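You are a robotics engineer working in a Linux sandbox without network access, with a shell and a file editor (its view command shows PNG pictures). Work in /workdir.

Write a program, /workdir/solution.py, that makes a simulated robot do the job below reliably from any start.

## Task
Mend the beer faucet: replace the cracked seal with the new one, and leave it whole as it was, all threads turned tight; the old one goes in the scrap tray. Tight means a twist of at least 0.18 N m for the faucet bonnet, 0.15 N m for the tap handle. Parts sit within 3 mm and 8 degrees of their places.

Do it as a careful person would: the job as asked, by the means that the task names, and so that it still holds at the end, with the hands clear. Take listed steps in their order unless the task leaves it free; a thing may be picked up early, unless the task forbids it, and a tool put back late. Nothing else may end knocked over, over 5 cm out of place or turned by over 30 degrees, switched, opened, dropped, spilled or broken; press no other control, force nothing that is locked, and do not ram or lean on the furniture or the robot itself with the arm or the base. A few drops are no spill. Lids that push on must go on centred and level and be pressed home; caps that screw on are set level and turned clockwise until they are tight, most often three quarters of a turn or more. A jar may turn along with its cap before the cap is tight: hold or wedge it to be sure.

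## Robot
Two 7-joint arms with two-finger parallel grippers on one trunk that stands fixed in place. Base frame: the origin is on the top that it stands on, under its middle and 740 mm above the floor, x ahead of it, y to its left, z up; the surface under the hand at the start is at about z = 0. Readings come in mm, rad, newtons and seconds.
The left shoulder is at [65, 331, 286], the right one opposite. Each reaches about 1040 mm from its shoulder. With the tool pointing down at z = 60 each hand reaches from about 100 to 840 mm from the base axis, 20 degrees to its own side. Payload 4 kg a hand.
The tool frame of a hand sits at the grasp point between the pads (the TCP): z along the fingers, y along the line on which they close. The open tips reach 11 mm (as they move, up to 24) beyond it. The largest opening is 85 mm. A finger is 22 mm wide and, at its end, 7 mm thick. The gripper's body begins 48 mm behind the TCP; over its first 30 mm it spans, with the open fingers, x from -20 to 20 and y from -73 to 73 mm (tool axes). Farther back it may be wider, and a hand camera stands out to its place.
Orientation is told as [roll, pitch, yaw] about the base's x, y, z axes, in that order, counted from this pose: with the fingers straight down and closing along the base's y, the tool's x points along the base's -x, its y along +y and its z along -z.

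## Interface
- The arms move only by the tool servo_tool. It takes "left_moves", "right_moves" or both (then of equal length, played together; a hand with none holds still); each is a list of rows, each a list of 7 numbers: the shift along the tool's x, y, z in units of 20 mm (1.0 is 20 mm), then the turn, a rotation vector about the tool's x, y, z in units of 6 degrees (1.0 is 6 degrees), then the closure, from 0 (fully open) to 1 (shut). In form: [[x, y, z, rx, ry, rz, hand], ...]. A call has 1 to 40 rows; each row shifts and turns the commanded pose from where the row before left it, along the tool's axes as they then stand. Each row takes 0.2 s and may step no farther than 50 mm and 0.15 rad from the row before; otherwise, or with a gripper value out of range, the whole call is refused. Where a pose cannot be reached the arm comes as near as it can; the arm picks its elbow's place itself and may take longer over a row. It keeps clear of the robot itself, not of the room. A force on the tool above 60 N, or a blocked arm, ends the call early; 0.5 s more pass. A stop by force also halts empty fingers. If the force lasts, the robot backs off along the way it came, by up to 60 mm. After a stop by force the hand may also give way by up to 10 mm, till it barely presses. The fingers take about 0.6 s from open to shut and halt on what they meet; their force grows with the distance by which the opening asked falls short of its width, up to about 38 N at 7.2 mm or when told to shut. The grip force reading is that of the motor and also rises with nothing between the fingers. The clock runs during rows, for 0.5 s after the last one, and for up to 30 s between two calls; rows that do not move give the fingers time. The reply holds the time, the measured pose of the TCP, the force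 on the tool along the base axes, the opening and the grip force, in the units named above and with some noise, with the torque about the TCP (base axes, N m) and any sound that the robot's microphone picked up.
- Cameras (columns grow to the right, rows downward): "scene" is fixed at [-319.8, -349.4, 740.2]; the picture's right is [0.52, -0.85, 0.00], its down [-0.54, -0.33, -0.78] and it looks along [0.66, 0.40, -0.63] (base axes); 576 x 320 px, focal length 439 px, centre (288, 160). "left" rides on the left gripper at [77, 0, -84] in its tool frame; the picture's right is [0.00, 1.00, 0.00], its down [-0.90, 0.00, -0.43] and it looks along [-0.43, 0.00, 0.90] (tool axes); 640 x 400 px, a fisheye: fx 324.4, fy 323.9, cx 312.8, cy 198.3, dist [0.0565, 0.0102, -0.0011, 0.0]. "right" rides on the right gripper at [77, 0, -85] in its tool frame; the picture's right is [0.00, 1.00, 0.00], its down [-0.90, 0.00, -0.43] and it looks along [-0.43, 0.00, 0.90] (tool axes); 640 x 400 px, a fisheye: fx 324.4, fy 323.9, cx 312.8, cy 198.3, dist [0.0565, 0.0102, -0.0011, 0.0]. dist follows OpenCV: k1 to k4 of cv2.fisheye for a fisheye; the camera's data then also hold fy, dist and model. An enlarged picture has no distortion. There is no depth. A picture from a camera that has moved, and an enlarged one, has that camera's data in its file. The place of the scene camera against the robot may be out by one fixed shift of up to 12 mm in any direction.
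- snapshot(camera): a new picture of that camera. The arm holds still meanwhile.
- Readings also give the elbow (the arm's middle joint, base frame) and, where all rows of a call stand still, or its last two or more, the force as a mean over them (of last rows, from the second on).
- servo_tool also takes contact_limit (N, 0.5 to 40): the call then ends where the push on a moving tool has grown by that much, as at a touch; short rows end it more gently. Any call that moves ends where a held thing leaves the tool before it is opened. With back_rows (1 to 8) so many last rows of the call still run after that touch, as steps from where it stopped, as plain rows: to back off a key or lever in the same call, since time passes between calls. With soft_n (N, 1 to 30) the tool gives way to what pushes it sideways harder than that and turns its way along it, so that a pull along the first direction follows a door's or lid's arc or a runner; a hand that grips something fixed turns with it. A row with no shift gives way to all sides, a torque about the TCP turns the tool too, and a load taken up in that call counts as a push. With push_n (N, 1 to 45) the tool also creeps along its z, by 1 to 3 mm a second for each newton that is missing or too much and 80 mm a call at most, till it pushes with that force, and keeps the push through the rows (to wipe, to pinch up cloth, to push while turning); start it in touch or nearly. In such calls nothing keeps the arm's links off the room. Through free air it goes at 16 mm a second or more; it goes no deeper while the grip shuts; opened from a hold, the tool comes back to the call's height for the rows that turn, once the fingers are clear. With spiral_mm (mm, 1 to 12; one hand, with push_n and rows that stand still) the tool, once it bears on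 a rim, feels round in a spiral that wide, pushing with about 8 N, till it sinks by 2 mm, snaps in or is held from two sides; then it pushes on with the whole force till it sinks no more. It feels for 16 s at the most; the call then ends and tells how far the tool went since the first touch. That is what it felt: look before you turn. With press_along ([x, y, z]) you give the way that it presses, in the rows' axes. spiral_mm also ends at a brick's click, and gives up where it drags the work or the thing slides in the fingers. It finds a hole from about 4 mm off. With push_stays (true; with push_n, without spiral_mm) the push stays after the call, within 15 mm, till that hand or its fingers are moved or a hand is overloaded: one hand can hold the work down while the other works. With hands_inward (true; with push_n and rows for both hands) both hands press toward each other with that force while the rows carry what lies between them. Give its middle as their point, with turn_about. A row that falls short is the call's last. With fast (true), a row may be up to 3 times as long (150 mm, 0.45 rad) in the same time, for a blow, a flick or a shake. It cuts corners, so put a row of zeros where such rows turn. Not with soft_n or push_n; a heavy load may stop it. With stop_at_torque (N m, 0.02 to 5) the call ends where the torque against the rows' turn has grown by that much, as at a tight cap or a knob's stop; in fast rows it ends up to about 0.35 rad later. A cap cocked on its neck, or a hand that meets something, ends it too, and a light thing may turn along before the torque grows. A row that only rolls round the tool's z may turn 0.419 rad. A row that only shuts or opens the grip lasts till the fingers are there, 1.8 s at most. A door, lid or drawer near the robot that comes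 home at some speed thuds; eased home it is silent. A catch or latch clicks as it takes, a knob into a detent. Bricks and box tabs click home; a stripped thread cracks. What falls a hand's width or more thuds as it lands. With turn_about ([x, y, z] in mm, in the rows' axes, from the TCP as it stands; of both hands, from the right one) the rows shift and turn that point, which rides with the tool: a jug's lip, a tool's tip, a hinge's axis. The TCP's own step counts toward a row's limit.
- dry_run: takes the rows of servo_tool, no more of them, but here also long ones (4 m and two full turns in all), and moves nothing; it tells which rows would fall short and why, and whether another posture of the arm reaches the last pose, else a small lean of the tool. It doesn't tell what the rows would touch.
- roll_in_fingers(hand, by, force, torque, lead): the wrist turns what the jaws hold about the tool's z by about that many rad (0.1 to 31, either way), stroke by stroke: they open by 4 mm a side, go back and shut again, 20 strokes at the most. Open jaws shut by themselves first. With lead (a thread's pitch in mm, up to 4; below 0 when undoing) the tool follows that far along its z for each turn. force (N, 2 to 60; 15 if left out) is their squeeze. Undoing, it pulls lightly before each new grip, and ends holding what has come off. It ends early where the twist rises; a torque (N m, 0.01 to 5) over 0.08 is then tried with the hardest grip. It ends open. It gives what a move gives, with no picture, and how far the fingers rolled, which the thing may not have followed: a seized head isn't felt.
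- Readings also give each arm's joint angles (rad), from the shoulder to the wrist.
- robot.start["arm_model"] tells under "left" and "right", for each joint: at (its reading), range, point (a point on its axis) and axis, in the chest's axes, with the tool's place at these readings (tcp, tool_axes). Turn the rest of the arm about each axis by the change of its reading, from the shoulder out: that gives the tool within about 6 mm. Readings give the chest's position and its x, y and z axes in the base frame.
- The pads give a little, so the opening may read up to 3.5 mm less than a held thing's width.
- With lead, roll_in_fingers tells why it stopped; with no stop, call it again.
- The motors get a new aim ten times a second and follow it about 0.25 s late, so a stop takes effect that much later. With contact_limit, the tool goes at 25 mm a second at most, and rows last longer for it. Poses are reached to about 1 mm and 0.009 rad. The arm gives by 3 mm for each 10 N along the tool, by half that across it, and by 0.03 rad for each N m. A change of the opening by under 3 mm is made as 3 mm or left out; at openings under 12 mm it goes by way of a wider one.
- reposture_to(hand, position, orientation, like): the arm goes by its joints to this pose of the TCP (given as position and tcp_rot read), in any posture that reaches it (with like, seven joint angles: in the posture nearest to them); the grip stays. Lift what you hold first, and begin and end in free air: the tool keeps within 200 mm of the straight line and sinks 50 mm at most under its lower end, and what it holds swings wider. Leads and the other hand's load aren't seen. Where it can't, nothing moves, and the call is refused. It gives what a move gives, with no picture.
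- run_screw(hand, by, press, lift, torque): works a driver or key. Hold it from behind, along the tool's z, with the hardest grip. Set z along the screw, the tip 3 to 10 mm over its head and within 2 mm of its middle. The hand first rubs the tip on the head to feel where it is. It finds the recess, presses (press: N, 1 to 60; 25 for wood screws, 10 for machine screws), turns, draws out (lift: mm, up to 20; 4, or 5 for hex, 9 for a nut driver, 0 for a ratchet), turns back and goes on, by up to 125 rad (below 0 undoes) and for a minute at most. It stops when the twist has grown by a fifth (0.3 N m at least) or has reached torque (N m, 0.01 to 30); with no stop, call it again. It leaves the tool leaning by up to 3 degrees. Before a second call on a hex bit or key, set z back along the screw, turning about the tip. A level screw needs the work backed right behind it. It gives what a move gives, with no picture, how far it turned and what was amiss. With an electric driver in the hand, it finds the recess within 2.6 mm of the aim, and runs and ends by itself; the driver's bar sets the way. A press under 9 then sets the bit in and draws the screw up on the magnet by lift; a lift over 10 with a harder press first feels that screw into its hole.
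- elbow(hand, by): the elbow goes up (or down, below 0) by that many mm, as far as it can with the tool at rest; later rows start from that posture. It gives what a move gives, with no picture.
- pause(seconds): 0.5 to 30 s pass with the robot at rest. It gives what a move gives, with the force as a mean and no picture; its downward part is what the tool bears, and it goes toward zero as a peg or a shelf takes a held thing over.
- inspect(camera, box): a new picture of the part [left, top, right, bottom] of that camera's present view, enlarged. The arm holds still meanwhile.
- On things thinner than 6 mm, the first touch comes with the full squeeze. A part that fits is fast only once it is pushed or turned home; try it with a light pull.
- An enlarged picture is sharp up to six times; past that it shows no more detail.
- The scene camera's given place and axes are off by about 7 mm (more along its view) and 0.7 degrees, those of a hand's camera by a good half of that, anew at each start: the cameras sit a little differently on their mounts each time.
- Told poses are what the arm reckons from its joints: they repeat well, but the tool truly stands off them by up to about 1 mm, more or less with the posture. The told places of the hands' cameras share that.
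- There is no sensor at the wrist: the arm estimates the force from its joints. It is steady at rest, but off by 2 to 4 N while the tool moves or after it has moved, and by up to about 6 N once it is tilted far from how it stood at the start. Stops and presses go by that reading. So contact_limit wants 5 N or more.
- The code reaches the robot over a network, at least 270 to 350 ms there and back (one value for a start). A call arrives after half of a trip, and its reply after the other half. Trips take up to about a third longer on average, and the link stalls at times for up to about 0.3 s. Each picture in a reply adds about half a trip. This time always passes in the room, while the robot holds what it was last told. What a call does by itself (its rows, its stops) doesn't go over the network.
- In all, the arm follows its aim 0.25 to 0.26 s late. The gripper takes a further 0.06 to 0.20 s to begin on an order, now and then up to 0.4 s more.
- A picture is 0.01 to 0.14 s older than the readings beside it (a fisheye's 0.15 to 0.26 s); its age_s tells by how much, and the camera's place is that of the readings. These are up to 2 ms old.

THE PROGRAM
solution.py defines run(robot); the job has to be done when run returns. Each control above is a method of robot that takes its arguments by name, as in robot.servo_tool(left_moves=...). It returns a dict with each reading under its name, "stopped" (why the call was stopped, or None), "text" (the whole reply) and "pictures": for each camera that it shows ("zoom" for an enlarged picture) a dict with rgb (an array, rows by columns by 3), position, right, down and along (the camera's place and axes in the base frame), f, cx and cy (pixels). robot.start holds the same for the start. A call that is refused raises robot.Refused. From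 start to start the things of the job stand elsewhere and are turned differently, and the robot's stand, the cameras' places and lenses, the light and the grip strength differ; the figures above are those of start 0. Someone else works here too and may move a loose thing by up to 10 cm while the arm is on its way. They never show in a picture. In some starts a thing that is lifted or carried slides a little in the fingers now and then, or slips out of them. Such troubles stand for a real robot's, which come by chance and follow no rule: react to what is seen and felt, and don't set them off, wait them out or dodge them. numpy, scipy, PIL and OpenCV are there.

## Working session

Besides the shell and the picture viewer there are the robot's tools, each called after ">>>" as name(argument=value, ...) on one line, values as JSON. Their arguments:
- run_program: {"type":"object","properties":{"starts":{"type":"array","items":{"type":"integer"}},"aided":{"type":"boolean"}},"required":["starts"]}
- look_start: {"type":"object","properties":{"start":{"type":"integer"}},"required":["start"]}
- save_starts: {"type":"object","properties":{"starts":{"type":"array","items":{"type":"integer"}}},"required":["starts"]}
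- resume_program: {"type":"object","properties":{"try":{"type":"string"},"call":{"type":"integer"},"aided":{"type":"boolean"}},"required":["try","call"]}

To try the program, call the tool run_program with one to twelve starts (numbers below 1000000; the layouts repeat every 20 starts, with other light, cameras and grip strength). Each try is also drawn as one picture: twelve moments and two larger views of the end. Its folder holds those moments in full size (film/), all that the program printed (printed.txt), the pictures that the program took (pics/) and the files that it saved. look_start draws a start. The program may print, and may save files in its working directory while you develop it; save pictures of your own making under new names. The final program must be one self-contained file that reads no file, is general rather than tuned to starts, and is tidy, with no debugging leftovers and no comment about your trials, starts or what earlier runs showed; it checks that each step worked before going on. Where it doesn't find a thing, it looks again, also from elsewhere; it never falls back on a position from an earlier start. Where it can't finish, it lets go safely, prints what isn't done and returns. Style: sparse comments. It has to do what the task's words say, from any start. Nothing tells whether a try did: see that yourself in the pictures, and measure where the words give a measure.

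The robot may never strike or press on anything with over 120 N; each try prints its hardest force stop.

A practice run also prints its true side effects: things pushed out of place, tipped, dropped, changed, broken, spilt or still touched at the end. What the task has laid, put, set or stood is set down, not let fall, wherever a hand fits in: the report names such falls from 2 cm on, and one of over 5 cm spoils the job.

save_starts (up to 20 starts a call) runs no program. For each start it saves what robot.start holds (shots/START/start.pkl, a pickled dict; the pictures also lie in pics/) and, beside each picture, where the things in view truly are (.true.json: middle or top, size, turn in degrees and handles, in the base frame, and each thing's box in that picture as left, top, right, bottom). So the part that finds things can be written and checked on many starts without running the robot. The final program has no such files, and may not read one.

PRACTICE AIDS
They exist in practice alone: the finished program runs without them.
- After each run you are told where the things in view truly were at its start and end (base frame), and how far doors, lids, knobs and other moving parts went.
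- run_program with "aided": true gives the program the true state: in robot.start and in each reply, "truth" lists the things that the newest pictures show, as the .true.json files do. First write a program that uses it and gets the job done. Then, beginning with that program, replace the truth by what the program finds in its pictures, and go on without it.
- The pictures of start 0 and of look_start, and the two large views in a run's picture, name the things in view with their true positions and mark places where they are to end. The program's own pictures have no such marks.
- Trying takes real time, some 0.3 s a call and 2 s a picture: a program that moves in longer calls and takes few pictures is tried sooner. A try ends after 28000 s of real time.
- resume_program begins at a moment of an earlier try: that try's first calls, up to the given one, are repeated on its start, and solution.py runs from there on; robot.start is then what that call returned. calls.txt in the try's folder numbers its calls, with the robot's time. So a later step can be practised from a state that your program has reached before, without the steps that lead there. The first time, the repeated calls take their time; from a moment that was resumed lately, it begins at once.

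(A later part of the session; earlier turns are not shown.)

```bash
cd /workdir && ls -la . dev runs && cat dev/motion.py
```

```text
.:
total 40
drwxr-xr-x  7 agent agent 4096 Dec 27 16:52 .
drwxr-xr-x 22 root  root  4096 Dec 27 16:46 ..
drwxr-xr-x  2 agent agent 4096 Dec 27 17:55 dev
drwxr-xr-x  2 agent agent 4096 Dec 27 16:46 pics
drwxr-xr-x 31 agent agent 4096 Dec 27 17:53 runs
drwxr-xr-x 22 agent agent 4096 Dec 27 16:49 shots
-rw-r--r--  1 agent agent 7247 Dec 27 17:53 solution.py
drwxr-xr-x  3 agent agent 4096 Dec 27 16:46 start0

dev:
total 68
drwxr-xr-x 2 agent agent  4096 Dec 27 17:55 .
drwxr-xr-x 7 agent agent  4096 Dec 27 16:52 ..
-rw-r--r-- 1 agent agent 10016 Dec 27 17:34 aided1.py
-rw-r--r-- 1 agent agent  4205 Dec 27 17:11 base.py
-rw-r--r-- 1 agent agent  1898 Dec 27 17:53 exp_shape.py
-rw-r--r-- 1 agent agent  2834 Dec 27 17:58 h.py
-rw-r--r-- 1 agent agent   830 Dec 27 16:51 mont.py
-rw-r--r-- 1 agent agent  5349 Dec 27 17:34 motion.py
-rw-r--r-- 1 agent agent   910 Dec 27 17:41 show.py
-rw-r--r-- 1 agent agent 12707 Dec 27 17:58 vision.py

runs:
total 124
drwxr-xr-x 31 agent agent 4096 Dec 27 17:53 .
drwxr-xr-x  7 agent agent 4096 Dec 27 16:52 ..
drwxr-xr-x  4 agent agent 4096 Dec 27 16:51 002_start0
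drwxr-xr-x  4 agent agent 4096 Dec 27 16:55 003_start0
drwxr-xr-x  4 agent agent 4096 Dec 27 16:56 004_start0
drwxr-xr-x  4 agent agent 4096 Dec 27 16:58 005_start0
drwxr-xr-x  4 agent agent 4096 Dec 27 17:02 006_start0
drwxr-xr-x  4 agent agent 4096 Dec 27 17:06 007_start0
drwxr-xr-x  4 agent agent 4096 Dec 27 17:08 008_start0
drwxr-xr-x  4 agent agent 4096 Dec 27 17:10 009_start0
drwxr-xr-x  3 agent agent 4096 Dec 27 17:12 010_start0
drwxr-xr-x  3 agent agent 4096 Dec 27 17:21 011_start0
drwxr-xr-x  4 agent agent 4096 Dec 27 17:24 012_start14
drwxr-xr-x  4 agent agent 4096 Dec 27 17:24 012_start16
drwxr-xr-x  4 agent agent 4096 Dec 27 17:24 012_start3
drwxr-xr-x  4 agent agent 4096 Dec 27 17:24 012_start5
drwxr-xr-x  4 agent agent 4096 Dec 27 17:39 013_start1
drwxr-xr-x  4 agent agent 4096 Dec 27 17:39 013_start3
drwxr-xr-x  4 agent agent 4096 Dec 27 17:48 014_start10
drwxr-xr-x  4 agent agent 4096 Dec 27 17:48 014_start11
drwxr-xr-x  4 agent agent 4096 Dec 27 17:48 014_start12
drwxr-xr-x  4 agent agent 4096 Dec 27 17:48 014_start13
drwxr-xr-x  4 agent agent 4096 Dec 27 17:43 014_start15
drwxr-xr-x  4 agent agent 4096 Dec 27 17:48 014_start17
drwxr-xr-x  4 agent agent 4096 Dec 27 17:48 014_start2
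drwxr-xr-x  4 agent agent 4096 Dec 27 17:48 014_start4
drwxr-xr-x  4 agent agent 4096 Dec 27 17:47 014_start6
drwxr-xr-x  4 agent agent 4096 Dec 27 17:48 014_start7
drwxr-xr-x  4 agent agent 4096 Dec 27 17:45 014_start8
drwxr-xr-x  4 agent agent 4096 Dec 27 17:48 014_start9
drwxr-xr-x  4 agent agent 4096 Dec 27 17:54 015_start0
import cv2
import numpy as np
from scipy import ndimage, optimize
from scipy.spatial.transform import Rotation

DOWN = np.diag([-1.0, 1.0, -1.0])
TIP = 24.0
SWING = 2.35


class Trouble(Exception):
    pass


def wrap(angle):
    return (angle + np.pi) % (2 * np.pi) - np.pi


def tool_axes(yaw, lean=0.0):
    return Rotation.from_euler('xyz', [0.0, lean, yaw]).as_matrix() @ DOWN


def at(xy, z):
    return np.array([xy[0], xy[1], z], float)


class Hand:
    def __init__(self, robot, side):
        self.robot, self.side = robot, side
        self.sign = 1.0 if side == 'left' else -1.0
        self.shoulder = np.array(robot.start['arm_model'][side]['point'][0][:2])
        self.closure = 0.0
        self.read(robot.start)
        self.sync()

    def read(self, reply):
        self.reply = reply
        self.position = np.array(reply[self.side + '_position'], float)
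        self.axes = Rotation.from_euler('xyz', reply[self.side + '_tcp_rot']).as_matrix() @ DOWN
        self.width = reply[self.side + '_width']
        self.force = np.array(reply[self.side + '_force'], float)
        return reply

    def sync(self, share=1.0):
        if share == 1.0:
            self.aim, self.aim_axes = self.position.copy(), self.axes.copy()
            return
        self.aim = self.aim + share * (self.position - self.aim)
        turn = Rotation.from_matrix(self.aim_axes.T @ self.axes).as_rotvec()
        self.aim_axes = self.aim_axes @ Rotation.from_rotvec(share * turn).as_matrix()

    def mid_yaw(self, xy):
        d = np.asarray(xy)[:2] - self.shoulder
        return np.arctan2(d[1], d[0]) - np.pi

    @property
    def yaw(self):
        mid = self.mid_yaw(self.aim)
        return mid + wrap(np.arctan2(-self.aim_axes[0, 1], self.aim_axes[1, 1]) - mid)

    @property
    def lean(self):
        flat = Rotation.from_euler('z', -self.yaw).apply(self.aim_axes[:, 2])
        return np.arctan2(-flat[0], -flat[2])

    def rows(self, way, step=40.0, turn=0.14):
        rows, p, axes = [], self.aim, self.aim_axes
        last = np.array([*p, self.yaw, self.lean])
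        for point, yaw, lean in way:
            goal = np.array([*point, yaw, lean])
            change = goal - last
            n = max(1, int(np.ceil(max(np.linalg.norm(change[:3]) / step, np.linalg.norm(change[3:]) / turn))))
            for k in range(1, n + 1):
                pose = last + change * k / n
                ahead = tool_axes(*pose[3:])
                spin = np.degrees(Rotation.from_matrix(axes.T @ ahead).as_rotvec())
                rows.append([*(axes.T @ (pose[:3] - p) / 20).tolist(), *(spin / 6).tolist(), self.closure])
                p, axes = pose[:3], ahead
            last = goal
        return rows

    def still(self, n=1):
        return [[0.0] * 6 + [self.closure]] * n

    def play(self, rows, **options):
        for i in range(0, len(rows), 40):
            reply = self.read(self.robot.servo_tool(**{self.side + '_moves': rows[i:i + 40]}, **options))
            before = self.aim
            for row in rows[i:i + 40]:
                self.aim = self.aim + self.aim_axes @ np.array(row[:3]) * 20
                self.aim_axes = self.aim_axes @ Rotation.from_rotvec(np.radians(row[3:6]) * 6).as_matrix()
            if reply['stopped']:
                line = self.aim - before
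                if "row's line" in reply['stopped'] and line.any():
                    self.aim = before + line * ((self.position - before) @ line) / (line @ line)
                else:
                    self.sync()
                return False
        if 'push_n' in options:
            self.sync()
        return True

    def off(self):
        return np.linalg.norm(self.position - self.aim), Rotation.from_matrix(self.axes.T @ self.aim_axes).magnitude()

    def move(self, point, yaw=None, lean=0.0, via=(), step=40.0):
        yaw = self.yaw if yaw is None else yaw
        way = [*via, (point, yaw, lean)]
        for _ in range(3):
            if not self.play(self.rows(way, step) + self.still()):
                return False
            shift, turn = self.off()
            if shift < 2.0 and turn < 0.015:
                self.sync(0.25)
                return True
            print('   resync', self.position - self.aim, turn)
            self.sync()
            way = way[-1:]
        return False

    def feel(self, point, limit=8.0, step=3.0):
        return self.play(self.rows([(point, self.yaw, self.lean)], step), contact_limit=limit)

    def jaws(self, opening):
        self.closure = float(np.clip(1 - opening / 85.0, 0, 1))
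        self.play(self.still())
        return self.width

    def roll_rows(self, angle, rise=0.0):
        n = int(np.ceil(abs(angle) / 0.4)) or 1
        return [[0.0, 0.0, -rise / n / 20, 0.0, 0.0, float(np.degrees(angle) / n / 6), self.closure]] * n

    def unfold(self, point):
        yaw = self.mid_yaw(point)
        like = [float(-self.sign * (yaw + np.pi)), 0.2, 0.0, 1.5, 0.0, 1.45, 0.0]
        self.read(self.robot.reposture_to(hand=self.side, position=[float(v) for v in point],
                                          orientation=[0.0, 0.0, float(wrap(yaw))], like=like))
        self.sync()

    def can_follow(self, way):
        rows = self.rows(way, 400.0, 1.0)
        return 'every row is in reach' in self.robot.dry_run(**{self.side + '_moves': rows})['text']
```

```bash
cd /workdir && cat dev/vision.py
```

```text
class Solid:
    """A turned part: a closed (radius, height) outline swept round z in flat sides."""

    def __init__(self, outline, sides=32):
        self.outline, self.sides = np.array(outline, float), sides
        self.radius, self.height = self.outline.max(0)
        self.section = np.zeros((int(self.height * 8) + 2, int(self.radius * 8) + 4), np.uint8)
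        cv2.fillPoly(self.section, [np.rint(self.outline * 8).astype(np.int32)], 1)
        self.section = cv2.erode(self.section, np.ones((3, 3), np.uint8), borderType=cv2.BORDER_REPLICATE)
        self.section[[0, -1]] = 0
        angle = np.arange(sides) * 2 * np.pi / sides
        corner = np.c_[np.cos(angle), np.sin(angle)] / np.cos(np.pi / sides)
        self.corners = np.array([np.c_[r * corner, np.full(sides, z)] for r, z in self.outline])
        slope = unit(np.roll(self.outline, -1, 0) - self.outline)
        out = unit(corner + np.roll(corner, -1, 0))
        self.normals = np.array([np.c_[dz * out, np.full(sides, -dr)] for dr, dz in slope])
        sides_middle = (self.corners + np.roll(self.corners, -1, 1)) / 2
        self.middles = (sides_middle + np.roll(sides_middle, -1, 0)) / 2
        self.areas = np.linalg.norm(self.middles - sides_middle, axis=2) * np.linalg.norm(self.middles[..., :2], axis=2)
        self.sharp = np.sum(slope * np.roll(slope, 1, 0), 1) < 0.75

    def contains(self, points):
        x, y, z = np.moveaxis(points, -1, 0)
        side = 2 * np.pi / self.sides
        r = np.hypot(x, y) * np.cos(np.arctan2(y, x) % side - side / 2)
        rows, columns = self.section.shape
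        return self.section[np.clip(np.rint(z * 8), 0, rows - 1).astype(int),
                            np.clip(np.rint(r * 8), 0, columns - 1).astype(int)] > 0

    def edges(self, eye, spacing):
        front = np.sum((eye - self.corners) * self.normals, 2) > 0
        below = np.roll(front, 1, 0)
        rims = (front != below) | (front & self.sharp[:, None])
        flanks = front != np.roll(front, 1, 1)
        start = np.r_[self.corners[rims], self.corners[flanks]]
        end = np.r_[np.roll(self.corners, -1, 1)[rims], np.roll(self.corners, -1, 0)[flanks]]
        return along(start, end, spacing)


def tube(inner, outer, height):
    return Solid([(inner, 0), (outer, 0), (outer, height), (inner, height)])


PARTS = {
    'stem': Solid([(0, 60), (10.3, 60), (10.3, 68.7), (4.47, 68.7), (4.47, 103.3), (3.95, 103.3), (3.95, 112.3),
                   (3, 114), (0, 114)]),
    'cracked seal': tube(5.27, 9.15, 9),
    'new seal': tube(5.27, 9.15, 9),
    'friction ring': tube(5.25, 9.12, 8),
    'bonnet': Solid([(11.5, 0), (14.7, 0), (14.7, 26), (5.46, 26), (5.46, 22), (11.5, 22)]),
    'ferrule': tube(5.27, 10.5, 12),
    'handle': Solid([(4, 0), (11.03, 0), (11.03, 14), (9.67, 26), (13.27, 62), (10.22, 68), (0, 68), (0, 14), (4, 14)], 8),
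}


def along(start, end, spacing):
    length = np.linalg.norm(end - start, axis=1)
    reach = np.cumsum(length)
    s = np.arange(spacing / 2, reach[-1], spacing)
    i = np.searchsorted(reach, s)
    way = (end - start)[i] / length[i, None]
    return end[i] - way * (reach[i] - s)[:, None], way


class Shape:
    """Parts on one axis, each with the height of its foot. Those in `others` only cover the rest."""

    def __init__(self, shown, others=()):
        self.shown, self.all = shown, {**dict(others), **shown}

    def open_to(self, eye, points):
        rays = points[:, None] + unit(eye - points)[:, None] * np.geomspace(0.4, 110, 70)[:, None]
        covered = [PARTS[name].contains(rays - foot * UP).any(1) for name, foot in self.all.items()]
        return ~np.any(covered, 0)

    def edges(self, eye, spacing):
        points, ways = [], []
        for name, foot in self.shown.items():
            p, w = PARTS[name].edges(eye - foot * UP, spacing)
            points.append(p + foot * UP)
            ways.append(w)
        points, ways = np.vstack(points), np.vstack(ways)
        seen = self.open_to(eye, points)
        return points[seen], ways[seen]

    def faces(self, eye, name):
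        solid = PARTS[name]
        points = solid.middles + self.all[name] * UP
        area = solid.areas * np.sum(unit(eye - points) * solid.normals, 2)
        points, area = points[area > 0], area[area > 0]
        seen = self.open_to(eye, points)
        return points[seen], area[seen]


class Pose:
    def __init__(self, position, axes=None):
        self.position = np.array(position, float)
        self.axes = np.eye(3) if axes is None else axes

    def __call__(self, points):
        return points @ self.axes.T + self.position

    def local(self, points):
        return (points - self.position) @ self.axes

    def moved(self, twist):
        return Pose(self.position + twist[:3], Rotation.from_rotvec(twist[3:]).as_matrix() @ self.axes)


class View:
    def __init__(self, picture, hand):
        self.hand, self.rgb = hand, picture['rgb']
        self.tool, self.width = Pose(hand.position, hand.axes), hand.width
        self.told = Pose(picture['position'], np.c_[picture['right'], picture['down'], picture['along']])
        self.focal = np.array([picture['f'], picture.get('fy', picture['f'])])
        self.centre = np.array([picture['cx'], picture['cy']])
        self.bend = picture.get('dist')
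        self.size = np.array(self.rgb.shape[1::-1])
        self.tone = np.sqrt(cv2.GaussianBlur(self.rgb.astype(np.float32), (0, 0), 0.9) / 255 + 0.02)
        self.maps = {}

    def camera(self, mount=None):
        mount = self.hand.mount if mount is None else mount
        return self.told.moved((mount.reshape(2, 3) @ self.tool.axes.T).ravel())

    def project(self, points, mount=None):
        p = self.camera(mount).local(points)
        if self.bend is None:
            return self.centre + self.focal * p[..., :2] / np.maximum(p[..., 2:], 1e-3)
        r = np.linalg.norm(p[..., :2], axis=-1, keepdims=True) + 1e-9
        t = np.arctan2(r, p[..., 2:])
        return self.centre + self.focal * p[..., :2] / r * t * np.polyval([*self.bend[::-1], 1.0], t * t)

    def scale(self, point):
        return self.focal[0] / np.linalg.norm(point - self.told.position)

    def shows(self, points, margin=3):
        pixels = self.project(points)
        inside = np.all((pixels > margin) & (pixels < self.size - 1 - margin), -1)
        return inside & ~self.behind_fingers(points)

    def behind_fingers(self, points):
        eye, p = self.tool.local(self.camera().position), self.tool.local(points)
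        hidden = np.zeros(p.shape[:-1], bool)
        for x in (12.0, 0.0, -12.0):
            t = (eye[0] - x) / np.maximum(eye[0] - p[..., 0], 1e-3)
            y, z = np.abs(eye[1] + t * (p[..., 1] - eye[1])), eye[2] + t * (p[..., 2] - eye[2])
            inner = (self.width / 2 - 1.2) * np.minimum((z + 70) / 45, 1)
            hidden |= (t < 1.02) & (z < TIP + 1) & (y > inner) & (y < self.width / 2 + 16 + np.maximum(-z, 0))
        return hidden

    def outline(self, shape, pose, spacing):
        points, ways = shape.edges(pose.local(self.camera().position), spacing)
        seen = self.shows(pose(points))
        points, ways = points[seen], ways[seen]
        pixels = self.project(pose(points))
        ahead = unit(self.project(pose(points + 0.05 * ways)) - pixels)
        return points, pixels, ahead[:, ::-1] * [1, -1]

    def edge_map(self, shrink):
        """How clearly an edge lies at each pixel, for eight directions of its normal."""
        if shrink not in self.maps:
            tone = cv2.resize(self.tone, None, fx=1 / shrink, fy=1 / shrink, interpolation=cv2.INTER_AREA)
            dx, dy = (cv2.Sobel(tone, -1, *d, scale=0.25) for d in ((1, 0), (0, 1)))
            power = np.sum(dx * dx + dy * dy, 2) + 1e-9
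            layers = []
            for a in np.arange(8) * np.pi / 8:
                part = np.sum((dx * np.cos(a) + dy * np.sin(a)) ** 2, 2)
                layer = (part / (part + 0.05 ** 2) * (part / power) ** 4).astype(np.float32)
                layers.append(np.pad((cv2.dilate(layer, np.ones((3, 3))) + layer) / 2, 1))
            self.maps[shrink] = np.array(layers)
        return self.maps[shrink]

    def scores(self, shape, pose, shifts, step):
        """How well the shape's edges are borne out, for each shift of the pose."""
        points, _, normals = self.outline(shape, pose, 2.0)
        if len(points) < 12:
            return np.zeros(len(shifts))
        shrink = max(1, int(0.55 * step * self.scale(pose.position) + 0.5))
        layers = self.edge_map(shrink)
        direction = np.rint(np.arctan2(normals[:, 1], normals[:, 0]) * 8 / np.pi).astype(int) % 8
        pixels = (self.project(pose(points) + shifts[:, None]) + 0.5) / shrink + 1
        pixels = np.clip(pixels, 0, np.array(layers.shape[:0:-1]) - 1).astype(int)
        return layers[direction, pixels[..., 1], pixels[..., 0]].mean(1)

    def nearest_edges(self, pixels, normals, reach):
        steps = np.arange(-np.ceil(reach) - 1.5, np.ceil(reach) + 2, 0.5)
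        line = pixels[:, None] + steps[:, None] * normals[:, None]
        aside = normals[:, None, ::-1] * [1.5, -1.5]
        tone = sum(sample(self.tone, line + k * aside) for k in (-1, 0, 1)) / 3
        slope = np.linalg.norm(tone[:, 2:] - tone[:, :-2], axis=2)
        left, mid, right, steps = slope[:, :-2], slope[:, 1:-1], slope[:, 2:], steps[2:-2]
        peak = (mid >= left) & (mid > right)
        weight = peak * mid / (mid + 0.03) * np.exp(-(steps / reach) ** 2)
        best = np.arange(len(pixels)), weight.argmax(1)
        offset = steps[best[1]] + 0.25 * (right - left)[best] / np.maximum((2 * mid - left - right)[best], 1e-6)
        return offset, np.clip(peak[best] * mid[best] / 0.02 - 0.3, 0, 1)


def sample(image, pixels):
    pixels = pixels.astype(np.float32)
    return cv2.remap(image, pixels[..., 0], pixels[..., 1], cv2.INTER_LINEAR, borderMode=cv2.BORDER_REPLICATE)


def refine(shape, pose, views, slack, mount_slack=None, reaches=(1.6, 1.0, 0.6, 0.4)):
    """Fits the shape's edges to the views. Returns the pose, the camera's mount and the share of edge that fits."""
    slack = np.asarray(slack, float)
    n, start = len(slack), views[0].hand.mount
    mount_slack = np.zeros((0, 6)) if mount_slack is None else mount_slack
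    guess, share = np.zeros(n + len(mount_slack)), 0.0

    def state(x):
        return pose.moved(x[:n] @ slack), start + x[n:] @ mount_slack

    def gaps(x):
        now, mount = state(x)
        return np.concatenate([np.sum((view.project(now(points), mount) - found) * normals, 1)
                               for view, points, found, normals in pairs])

    for reach in reaches:
        now, mount = state(guess)
        pairs, weights, spread = [], [], []
        for view in views:
            points, _, normals = view.outline(shape, now, 1.2)
            if len(points) < 10:
                continue
            pixels, scale = view.project(now(points), mount), view.scale(now.position)
            offset, weight = view.nearest_edges(pixels, normals, max(reach * scale, 2.0))
            pairs.append((view, points, pixels + offset[:, None] * normals, normals))
            weights.append(weight)
            spread.append(np.full(len(points), max(0.3 * reach * scale, 0.6)))
        if not pairs:
            break
        weights, spread = np.concatenate(weights), np.concatenate(spread)
        for _ in range(4):
            gap = gaps(guess)
            slopes = np.array([gaps(guess + step) - gap for step in np.eye(len(guess)) * 1e-3]) * 1e3
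            trust = weights / (spread ** 2 + gap ** 2) / (1 + (gap / spread) ** 2)
            guess -= np.linalg.solve(slopes * trust @ slopes.T + np.eye(len(guess)), slopes * trust @ gap + guess)
        share = np.mean(weights * (np.abs(gaps(guess)) < 2 * spread))
    return (*state(guess), share)


def grid(*spans, step):
    """All shifts along the given (direction, half range) pairs."""
    counts = np.meshgrid(*[np.arange(-(half // step), half // step + 1) * step for _, half in spans])
    return sum(count.reshape(-1, 1) * direction for count, (direction, _) in zip(counts, spans))


def best_fit(shape, poses, view, shifts, step, slack, tries=3):
    found = []
    for pose in poses:
        score = view.scores(shape, pose, shifts, step)
        for _ in range(tries):
            i = score.argmax()
            found.append((score[i], Pose(pose.position + shifts[i], pose.axes)))
            score[np.linalg.norm(shifts - shifts[i], axis=1) < 2.5 * step] = 0
    found.sort(key=lambda item: -item[0])
    fits = [refine(shape, pose, [view], slack) for _, pose in found[:tries]]
    pose, _, share = max(fits, key=lambda fit: fit[2])
    return pose, share
```

```bash
cd /workdir && cat dev/aided1.py
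```

```text
import pickle
NAMES={'handle':'tap handle','ferrule':'brass ferrule','bonnet':'faucet bonnet','ring':'friction ring','old':'cracked seal','new':'new seal'}
SIZE={'handle':(26.4,68),'ferrule':(21,12),'bonnet':(30,26),'ring':(18,8),'old':(18,9),'new':(18,9)}
HOLD={'handle':57.0,'ferrule':26.0,'bonnet':29.0,'ring':25.3,'old':25.5,'new':25.5}
class Job:
    def __init__(s,robot):
        s.robot=robot; s.truth={}; s.note(robot.start); s.data=[]
        s.hands={k:Hand(robot,k) for k in ('left','right')}
    def note(s,r):
        for t in r.get('truth',[]):
            o=s.truth.get(t['name'])
            if o and 'centre' in t and t['name'] in ('scrap tray','peg block','faucet leaflet') and np.linalg.norm(np.subtract(o['centre'],t['centre']))>3: print('MOVED',t['name'],o['centre'],t['centre'])
            s.truth[t['name']]=t
    def c(s,k): return np.array(s.truth[NAMES.get(k,k)]['centre'])
    def shot(s,H,tag,pt=None,half=0):
        if pt is None: r=s.robot.snapshot(camera=H.side); pic=r['pictures'][H.side]
        else:
            d=H.axes.T@(pt-H.position)-[77,0,-84.5]; x,y,z=d[1],d@[-0.9026,0,-0.4303],d@[-0.4303,0,0.9026]
            rr=np.hypot(x,y); th=np.arctan2(rr,z); td=th*(1+.0565*th**2); u,v=312.8+324.4*td*x/rr,198.3+324*td*y/rr
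            r=s.robot.inspect(camera=H.side,box=[int(max(0,u-half)),int(max(0,v-half)),int(min(640,u+half)),int(min(400,v+half))]); pic=r['pictures']['zoom']
        s.note(r)
        s.data.append(dict(tag=tag,side=H.side,pic={k:(v if k!='rgb' else cv2.imencode('.png',v)[1]) for k,v in pic.items()},p=H.position.copy(),R=H.axes.copy(),w=H.width,q=H.reply[H.side+'_joint angles'],truth=dict(s.truth)))
    def log(s,tag,k):
        H=s.H; s.note(H.reply); t=s.truth.get(NAMES[k])
        if t is None: print(tag,k,'not seen'); return
        d=H.axes.T@(np.array(t['centre'])-H.position)
        x=[l[:100] for l in H.reply['text'].split('\n') if not l.startswith(('left','right','chest','time_s','stops so'))]
        print('%6.1f %-8s %-7s'%(H.reply['time_s'],tag,k),'tcp',H.position,'w',H.width,'part',t['centre'],t['yaw'],t['tilt'],'inhand',d.round(1),x or '')
    def clear(s,xy,yaw):
        R=tool_axes(yaw); P=np.array([[x,y,z] for x,y,z in [(0,30,24),(0,-30,24),(0,65,-45),(0,-65,-45),(100,20,-65),(100,-20,-65),(-40,0,-80),(90,0,-170)]])@R.T+at(xy,25)
        d=[np.maximum(np.linalg.norm(P[:,:2],axis=1)-50,P[:,2]-130)]
        if np.linalg.norm(xy-s.axis)>5: d.append(np.maximum(np.linalg.norm(P[:,:2]-s.axis-s.back*20,axis=1)-45,P[:,2]-115))
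        t=s.truth['faucet leaflet']; a=np.radians(t['yaw']+90); u=np.array([np.cos(a),np.sin(a)])
        d.append(-((P[:,:2]-t['centre'][:2])@u+96)+0.4*P[:,2])
        return np.min(d)
    def pick_yaw(s,xy):
        H=s.H; m=H.mid_yaw(xy); c=sorted(np.linspace(-2.2,2.2,23),key=lambda p:-min(s.clear(xy,m+p),30)+abs(p))
        for p in c[:8]:
            if H.can_follow([(at(xy,200),m+p,0),(at(xy,25),m+p,0)]): return m+p
        raise Trouble('no reach %s'%xy)
    def over(s,xy,yaw,z=200):
        H=s.H
        if not H.move(at(xy,z),yaw,via=[(at(H.aim,200),H.yaw,0),(at(xy,200),yaw,0)]): print('MOVE STOPPED',H.reply['stopped'],H.position,xy,z)
    def stroke(s,sign):
        H=s.H; H.closure=1.0; rows=H.still()+H.roll_rows(sign*2*SWING,-sign*1.25*SWING/np.pi)
        if not H.play(rows): print('stroke stopped',H.reply['stopped'])
    def back_stroke(s,sign,k):
        H=s.H; H.closure=1-(SIZE[k][0]+12)/85
        if not H.play(H.still()+H.roll_rows(-sign*2*SWING)): print('back stopped',H.reply['stopped'])
    def unscrew(s,k,foot,turns):
        H=s.H; m=H.mid_yaw(s.axis); H.jaws(SIZE[k][0]+14)
        s.over(s.axis,m-SWING,foot+HOLD[k])
        for i in range(9):
            s.stroke(-1); s.log('undo',k)
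            if i+1>=turns/0.75:
                z=H.aim[2]
                if H.feel(at(s.axis,z+8),10,2) and H.position[2]>z+6: break
                s.log('pull',k); H.move(at(s.axis,z))
            s.back_stroke(-1,k)
        s.log('off',k)
    def park(s,k,xy,floor=0):
        H=s.H
        H.feel(at(s.axis,125+HOLD[k]),15,5); s.log('lifted',k)
        yaw=s.pick_yaw(xy); s.over(xy,yaw,floor+HOLD[k]+30); s.log('carried',k)
        s.shot(H,'held '+k,H.position-[0,0,HOLD[k]-SIZE[k][1]/2],110 if k=='handle' else 60); s.log('seen',k)
        if H.width<5: raise Trouble('dropped')
        H.move(at(xy,floor+HOLD[k]+8)); H.feel(at(xy,floor+HOLD[k]-10),7,2); s.log('down',k)
        H.jaws(SIZE[k][0]+16); H.move(at(xy,floor+HOLD[k]+60)); s.log('let go',k)
    def pick(s,k):
        H=s.H; H.jaws(SIZE[k][0]+24); s.log('known',k)
        for i in range(3):
            xy=s.c(k)[:2]; yaw=s.pick_yaw(xy); s.over(xy,yaw,HOLD[k]+60); s.shot(H,'above '+k); s.log('above',k)
            if np.linalg.norm(s.c(k)[:2]-xy)<4: break
            print('MOVED',k,xy,s.c(k))
        s.shot(H,'near '+k,s.c(k),90 if k=='handle' else 50)
        H.move(at(xy,HOLD[k]),step=15); s.shot(H,'at '+k,s.c(k),110 if k=='handle' else 60); s.log('at',k)
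        H.jaws(0); s.log('grip',k)
        if H.width<5: raise Trouble('missed')
    def put(s,k,foot):
        H=s.H; s.over(s.axis,H.mid_yaw(s.axis),114+HOLD[k]+12); s.log('over',k)
        s.shot(H,'over '+k,H.position-[0,0,HOLD[k]-SIZE[k][1]/2],110 if k=='handle' else 60); s.log('seen',k)
        if H.width<5: raise Trouble('dropped')
        e=s.c(k)[:2]-H.position[:2]; xy=s.axis-(e if np.linalg.norm(e)>1.3 else 0)
        H.move(at(xy,114+HOLD[k]+4)); H.feel(at(xy,foot+HOLD[k]-4),8,3); s.log('down',k)
        if H.position[2]>foot+HOLD[k]+2.5:
            H.play(H.still(3),push_n=8,spiral_mm=3); s.log('SPIRAL',k)
    def screw(s,k,n):
        H=s.H; m=H.mid_yaw(s.axis); H.jaws(SIZE[k][0]+12); H.move(at(s.axis,H.aim[2]),m+SWING)
        for i in range(n):
            s.stroke(1); s.log('turn',k); s.back_stroke(1,k)
            if i in (1,n-1):
                H.move(at(s.axis,H.aim[2]),m)
                H.read(s.robot.roll_in_fingers(hand=H.side,by=0.8,force=38,torque=0.25,lead=1.25)); H.sync(); s.log('test',k)
                H.jaws(SIZE[k][0]+12); H.move(at(s.axis,H.aim[2]),m+SWING)
    def run(s):
        L,R=s.hands['left'],s.hands['right']
        for H in (L,R): H.move(at(H.aim,450))
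        L.unfold([300,490,450]); R.unfold([320,-60,420])
        def survey(H,p):
            m=H.mid_yaw(p)
            for a in (-SWING,-SWING/3,SWING/3,SWING):
                if a==-SWING: H.move(np.array(p,float),m+a)
                else: H.play(H.roll_rows(-2*SWING/3)+H.still())
                s.shot(H,'survey')
        survey(R,[320,-30,350])
        s.axis=s.c('handle')[:2]; a=np.radians(s.truth['tap handle']['yaw']+90); s.back=np.array([np.cos(a),np.sin(a)])
        def margin(H): return min(np.linalg.norm(s.c(k)[:2]-H.shoulder)+b for k,b in (('handle',0),('new',0),('scrap tray',35)))
        H=s.H=max((R,L),key=margin); print('main',H.side,margin(R),margin(L))
        if H is L: R.move(np.array([300,-490,450.]),R.mid_yaw([300,-490])); L.move(at(s.axis,350),L.mid_yaw(s.axis))
        survey(H,at(s.axis,300))
        m=H.mid_yaw(s.axis); H.move(at(s.axis,200),m+SWING)
        for i in range(4):
            if i: H.play(H.roll_rows(2*SWING/3)+H.still())
            s.shot(H,'faucet',at(s.axis,135),100)
        spots=[]
        things=[np.array(t['centre'][:2]) for n,t in s.truth.items() if n in('new seal',) or 'tile' in n]
        def free(p):
            d=[np.linalg.norm(p-q)-15 for q in things+spots]+[np.linalg.norm(p-s.axis-s.back*15)-75,np.linalg.norm(p-s.c('scrap tray')[:2])-65,np.linalg.norm(p)-90,min(np.linalg.norm(p-s.axis-np.array([[s.back[0],-s.back[1]],[s.back[1],s.back[0]]])@[x,-190]) for x in range(-20,120,20))-30]
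            t=s.truth['faucet leaflet']; a=np.radians(t['yaw']+90); d.append(-((p-t['centre'][:2])@[np.cos(a),np.sin(a)]+96))
            return min(d)
        G=[s.axis+[x,y] for x in range(-250,251,10) for y in range(-250,251,10)]
        G=[p for p in G if 270<np.linalg.norm(p-H.shoulder)<620 and p[0]>90 and min(np.linalg.norm(p-h.shoulder) for h in (L,R))>160]
        for i in range(4): spots.append(max(G,key=lambda p:min(free(p),55)-0.05*np.linalg.norm(p-s.axis)))
        print('spots',spots)
        s.unscrew('handle',102,3.7); s.park('handle',spots[3])
        def lift(k,foot):
            H.jaws(SIZE[k][0]+16); s.over(s.axis,m,150); s.shot(H,'stack '+k,at(s.axis,92),60)
            H.move(at(s.axis,foot+HOLD[k]),step=15); H.jaws(0); s.log('grip',k)
        lift('ferrule',s.c('ferrule')[2]-6); s.park('ferrule',spots[2])
        H.jaws(45); s.over(s.axis,m,150); s.shot(H,'stack bonnet',at(s.axis,92),60)
        z=s.c('bonnet')[2]-13; s.unscrew('bonnet',z,(68-z)/1.3); s.park('bonnet',spots[1])
        lift('ring',78); s.park('ring',spots[0])
        lift('old',69); H.feel(at(s.axis,150),15,5)
        for i in range(3):
            xy=s.c('scrap tray')[:2]; d=xy-H.shoulder; n=np.linalg.norm(d)
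            if n<250: xy=H.shoulder+d*250/n
            c0=s.c('scrap tray'); s.over(xy,s.pick_yaw(xy),130); s.shot(H,'tray'); s.log('tray','old')
            if np.linalg.norm(c0-s.c('scrap tray'))<5: break
        H.move(at(xy,40)); H.feel(at(xy,20),7,2); s.log('down','old'); H.jaws(32); H.move(at(xy,130)); s.shot(H,'tray done'); s.log('let go','old')
        s.over(s.axis,m,150); s.shot(H,'stack bare',at(s.axis,92),60)
        for k,foot in (('new',69),('ring',78),('bonnet',68),('ferrule',90),('handle',107)):
            s.pick(k); s.put(k,foot)
            if k in ('bonnet','handle'): s.screw(k,5 if k=='bonnet' else 7)
            else: H.jaws(SIZE[k][0]+14)
            s.over(s.axis,m,200 if k=='handle' else 150); s.shot(H,'done '+k,at(s.axis,135 if k=='handle' else 92),100 if k=='handle' else 60); s.log('done',k)
def run(robot):
    np.set_printoptions(suppress=True,linewidth=200)
    j=Job(robot)
    try: j.run()
    except Trouble as e:
        print('TROUBLE',e); H=j.H; H.jaws(85); H.move(at(H.aim,260)); j.shot(H,'lost')
        for k in NAMES: j.log('lost',k)
    finally: pickle.dump(j.data,open('data.pkl','wb'))
```

```bash
cd /workdir && cat dev/h.py dev/show.py dev/mont.py
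```

```text
import pickle,glob,sys,time,types
src=open('dev/motion.py').read()+'''
UP=np.array([0,0,1.])
def unit(v): return v/(np.linalg.norm(v,axis=-1,keepdims=True)+1e-12)
'''+open('dev/vision.py').read()
exec(src)
np.set_printoptions(suppress=True,linewidth=200,precision=2)
NAMES={'handle':'tap handle','ferrule':'brass ferrule','bonnet':'faucet bonnet','ring':'friction ring','old':'cracked seal','new':'new seal'}
def load(run):
    D=pickle.load(open(f'runs/{run}/data.pkl','rb')); hands={}
    for e in D:
        H=hands.setdefault(e['side'],types.SimpleNamespace(mount=np.zeros(6),side=e['side']))
        H.position,H.axes,H.width=e['p'],e['R'],e['w']
        e['view']=View({**e['pic'],'rgb':cv2.imdecode(e['pic']['rgb'],1)},H)
    return D
def tagged(D,t): return [e for e in D if e['tag'].startswith(t)]
def draw(view,items,text=''):
    im=view.rgb[:,:,::-1].copy()
    for shape,pose in items:
        _,px,_=view.outline(shape,pose,1.2)
        for u,v in px: cv2.circle(im,(int(u*16),int(v*16)),16,(0,0,255),-1,cv2.LINE_AA,4)
    cv2.putText(im,text,(3,16),0,0.6,(0,255,255),2); return im
def mont(ims,cols,out='/tmp/v/a.png',sc=1):
    ims=[cv2.resize(i,None,fx=sc,fy=sc,interpolation=cv2.INTER_AREA) for i in ims]
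    w=max(i.shape[1] for i in ims); h=max(i.shape[0] for i in ims); W=np.zeros(((len(ims)+cols-1)//cols*h,cols*w,3),np.uint8)
    for k,i in enumerate(ims): W[k//cols*h:k//cols*h+i.shape[0],k%cols*w:k%cols*w+i.shape[1]]=i
    cv2.imwrite(out,W)
def yawed(p,a): return Pose(p,Rotation.from_euler('z',a).as_matrix())
RUNS=sorted(f.split('/')[1] for f in glob.glob('runs/01[234]_start*/data.pkl'))
KEY={'handle':'handle','ferrule':'ferrule','bonnet':'bonnet','ring':'friction ring','old':'cracked seal','new':'new seal'}
X,Y,Z=np.eye(3)
def true_pose(e,k):
    t=e['truth'][NAMES[k]]; return yawed(np.array(t['centre'])-[0,0,PARTS[KEY[k]].height/2],np.radians(t['yaw']))
def quick_cal(D):
    E=tagged(D,'faucet'); H=E[0]['view'].hand; F=true_pose(E[0],'handle'); F.position[2]=0
    S=Shape({'handle':102,'ferrule':90,'bonnet':64}); A=[];B=[]
    for e in E:
        q,s=best_fit(S,[F],e['view'],grid((X,12),(Y,12),(Z,12),step=1.5),1.5,np.diag([2,2,2,0,0,.05])); A.append(np.c_[-e['R'],np.eye(3)[:,:2]]); B.append(q.position)
    x=np.linalg.lstsq(np.vstack(A),np.concatenate(B),rcond=None)[0]; H.mount=np.r_[x[:3],0,0,0]; F.position[:2]=x[3:]
    F,H.mount,s=refine(S,F,[e['view'] for e in E+tagged(D,'survey')[4:]],np.diag([2,2,.1,0,0,.05]),np.diag([3,3,3,.006,.006,.006]))
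    return F,H.mount,s
def calibrated(run):
    D=load(run)
    try: C=pickle.load(open('/tmp/cal.pkl','rb'))
    except Exception: C={}
    if run not in C: F,m,s=quick_cal(D); C[run]=(F.position,F.axes,m,s); pickle.dump(C,open('/tmp/cal.pkl','wb'))
    p,a,m,s=C[run]; tagged(D,'faucet')[0]['view'].hand.mount=m
    return D,Pose(p,a)
import sys,pickle,cv2,numpy as np
# show.py out cols scale run:idx,idx run:tag ...
out=sys.argv[1]; cols=int(sys.argv[2]); sc=float(sys.argv[3]); ims=[]
for a in sys.argv[4:]:
    r,sel=a.split(':'); d=pickle.load(open(f'runs/{r}/data.pkl','rb'))
    for s in sel.split(','):
        idx=[int(s)] if s.lstrip('-').isdigit() else [i for i,e in enumerate(d) if e['tag'].startswith(s.replace('_',' '))]
        for i in idx:
            im=cv2.imdecode(d[i]['pic']['rgb'],1)[:,:,::-1].copy(); im=cv2.resize(im,None,fx=sc,fy=sc,interpolation=cv2.INTER_AREA)
            cv2.putText(im,f"{r} {i} {d[i]['tag']}",(3,12),0,0.42,(0,255,255),1); ims.append(im)
w=max(i.shape[1] for i in ims); h=max(i.shape[0] for i in ims); rows=(len(ims)+cols-1)//cols
W=np.zeros((rows*h,cols*w,3),np.uint8)
for k,i in enumerate(ims): W[k//cols*h:k//cols*h+i.shape[0],k%cols*w:k%cols*w+i.shape[1]]=i
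cv2.imwrite(out,W); print(W.shape)
import sys
from PIL import Image, ImageDraw
import os
# usage: mont.py out cols [opts] files
out=sys.argv[1]; cols=int(sys.argv[2]); fs=sys.argv[3:]
sc=1.0; flip=False
while fs and fs[0].startswith('-'):
    o=fs.pop(0)
    if o=='-f': flip=True
    else: sc=float(o[1:])
ims=[Image.open(f).convert('RGB') for f in fs]
if flip: ims=[i.rotate(180) for i in ims]
ims=[i.resize((int(i.width*sc),int(i.height*sc)),Image.LANCZOS) for i in ims]
w=max(i.width for i in ims); h=max(i.height for i in ims)
rows=(len(ims)+cols-1)//cols
W=Image.new('RGB',(w*cols,h*rows))
for k,(i,f) in enumerate(zip(ims,fs)):
    d=ImageDraw.Draw(i); t='/'.join(f.split('/')[-3:]).replace('/pics','').replace('.png','')
    d.rectangle([0,0,6*len(t)+4,11],fill=(0,0,0)); d.text((2,0),t,fill=(255,255,0))
    W.paste(i,(w*(k%cols),h*(k//cols)))
W.save(out)
```

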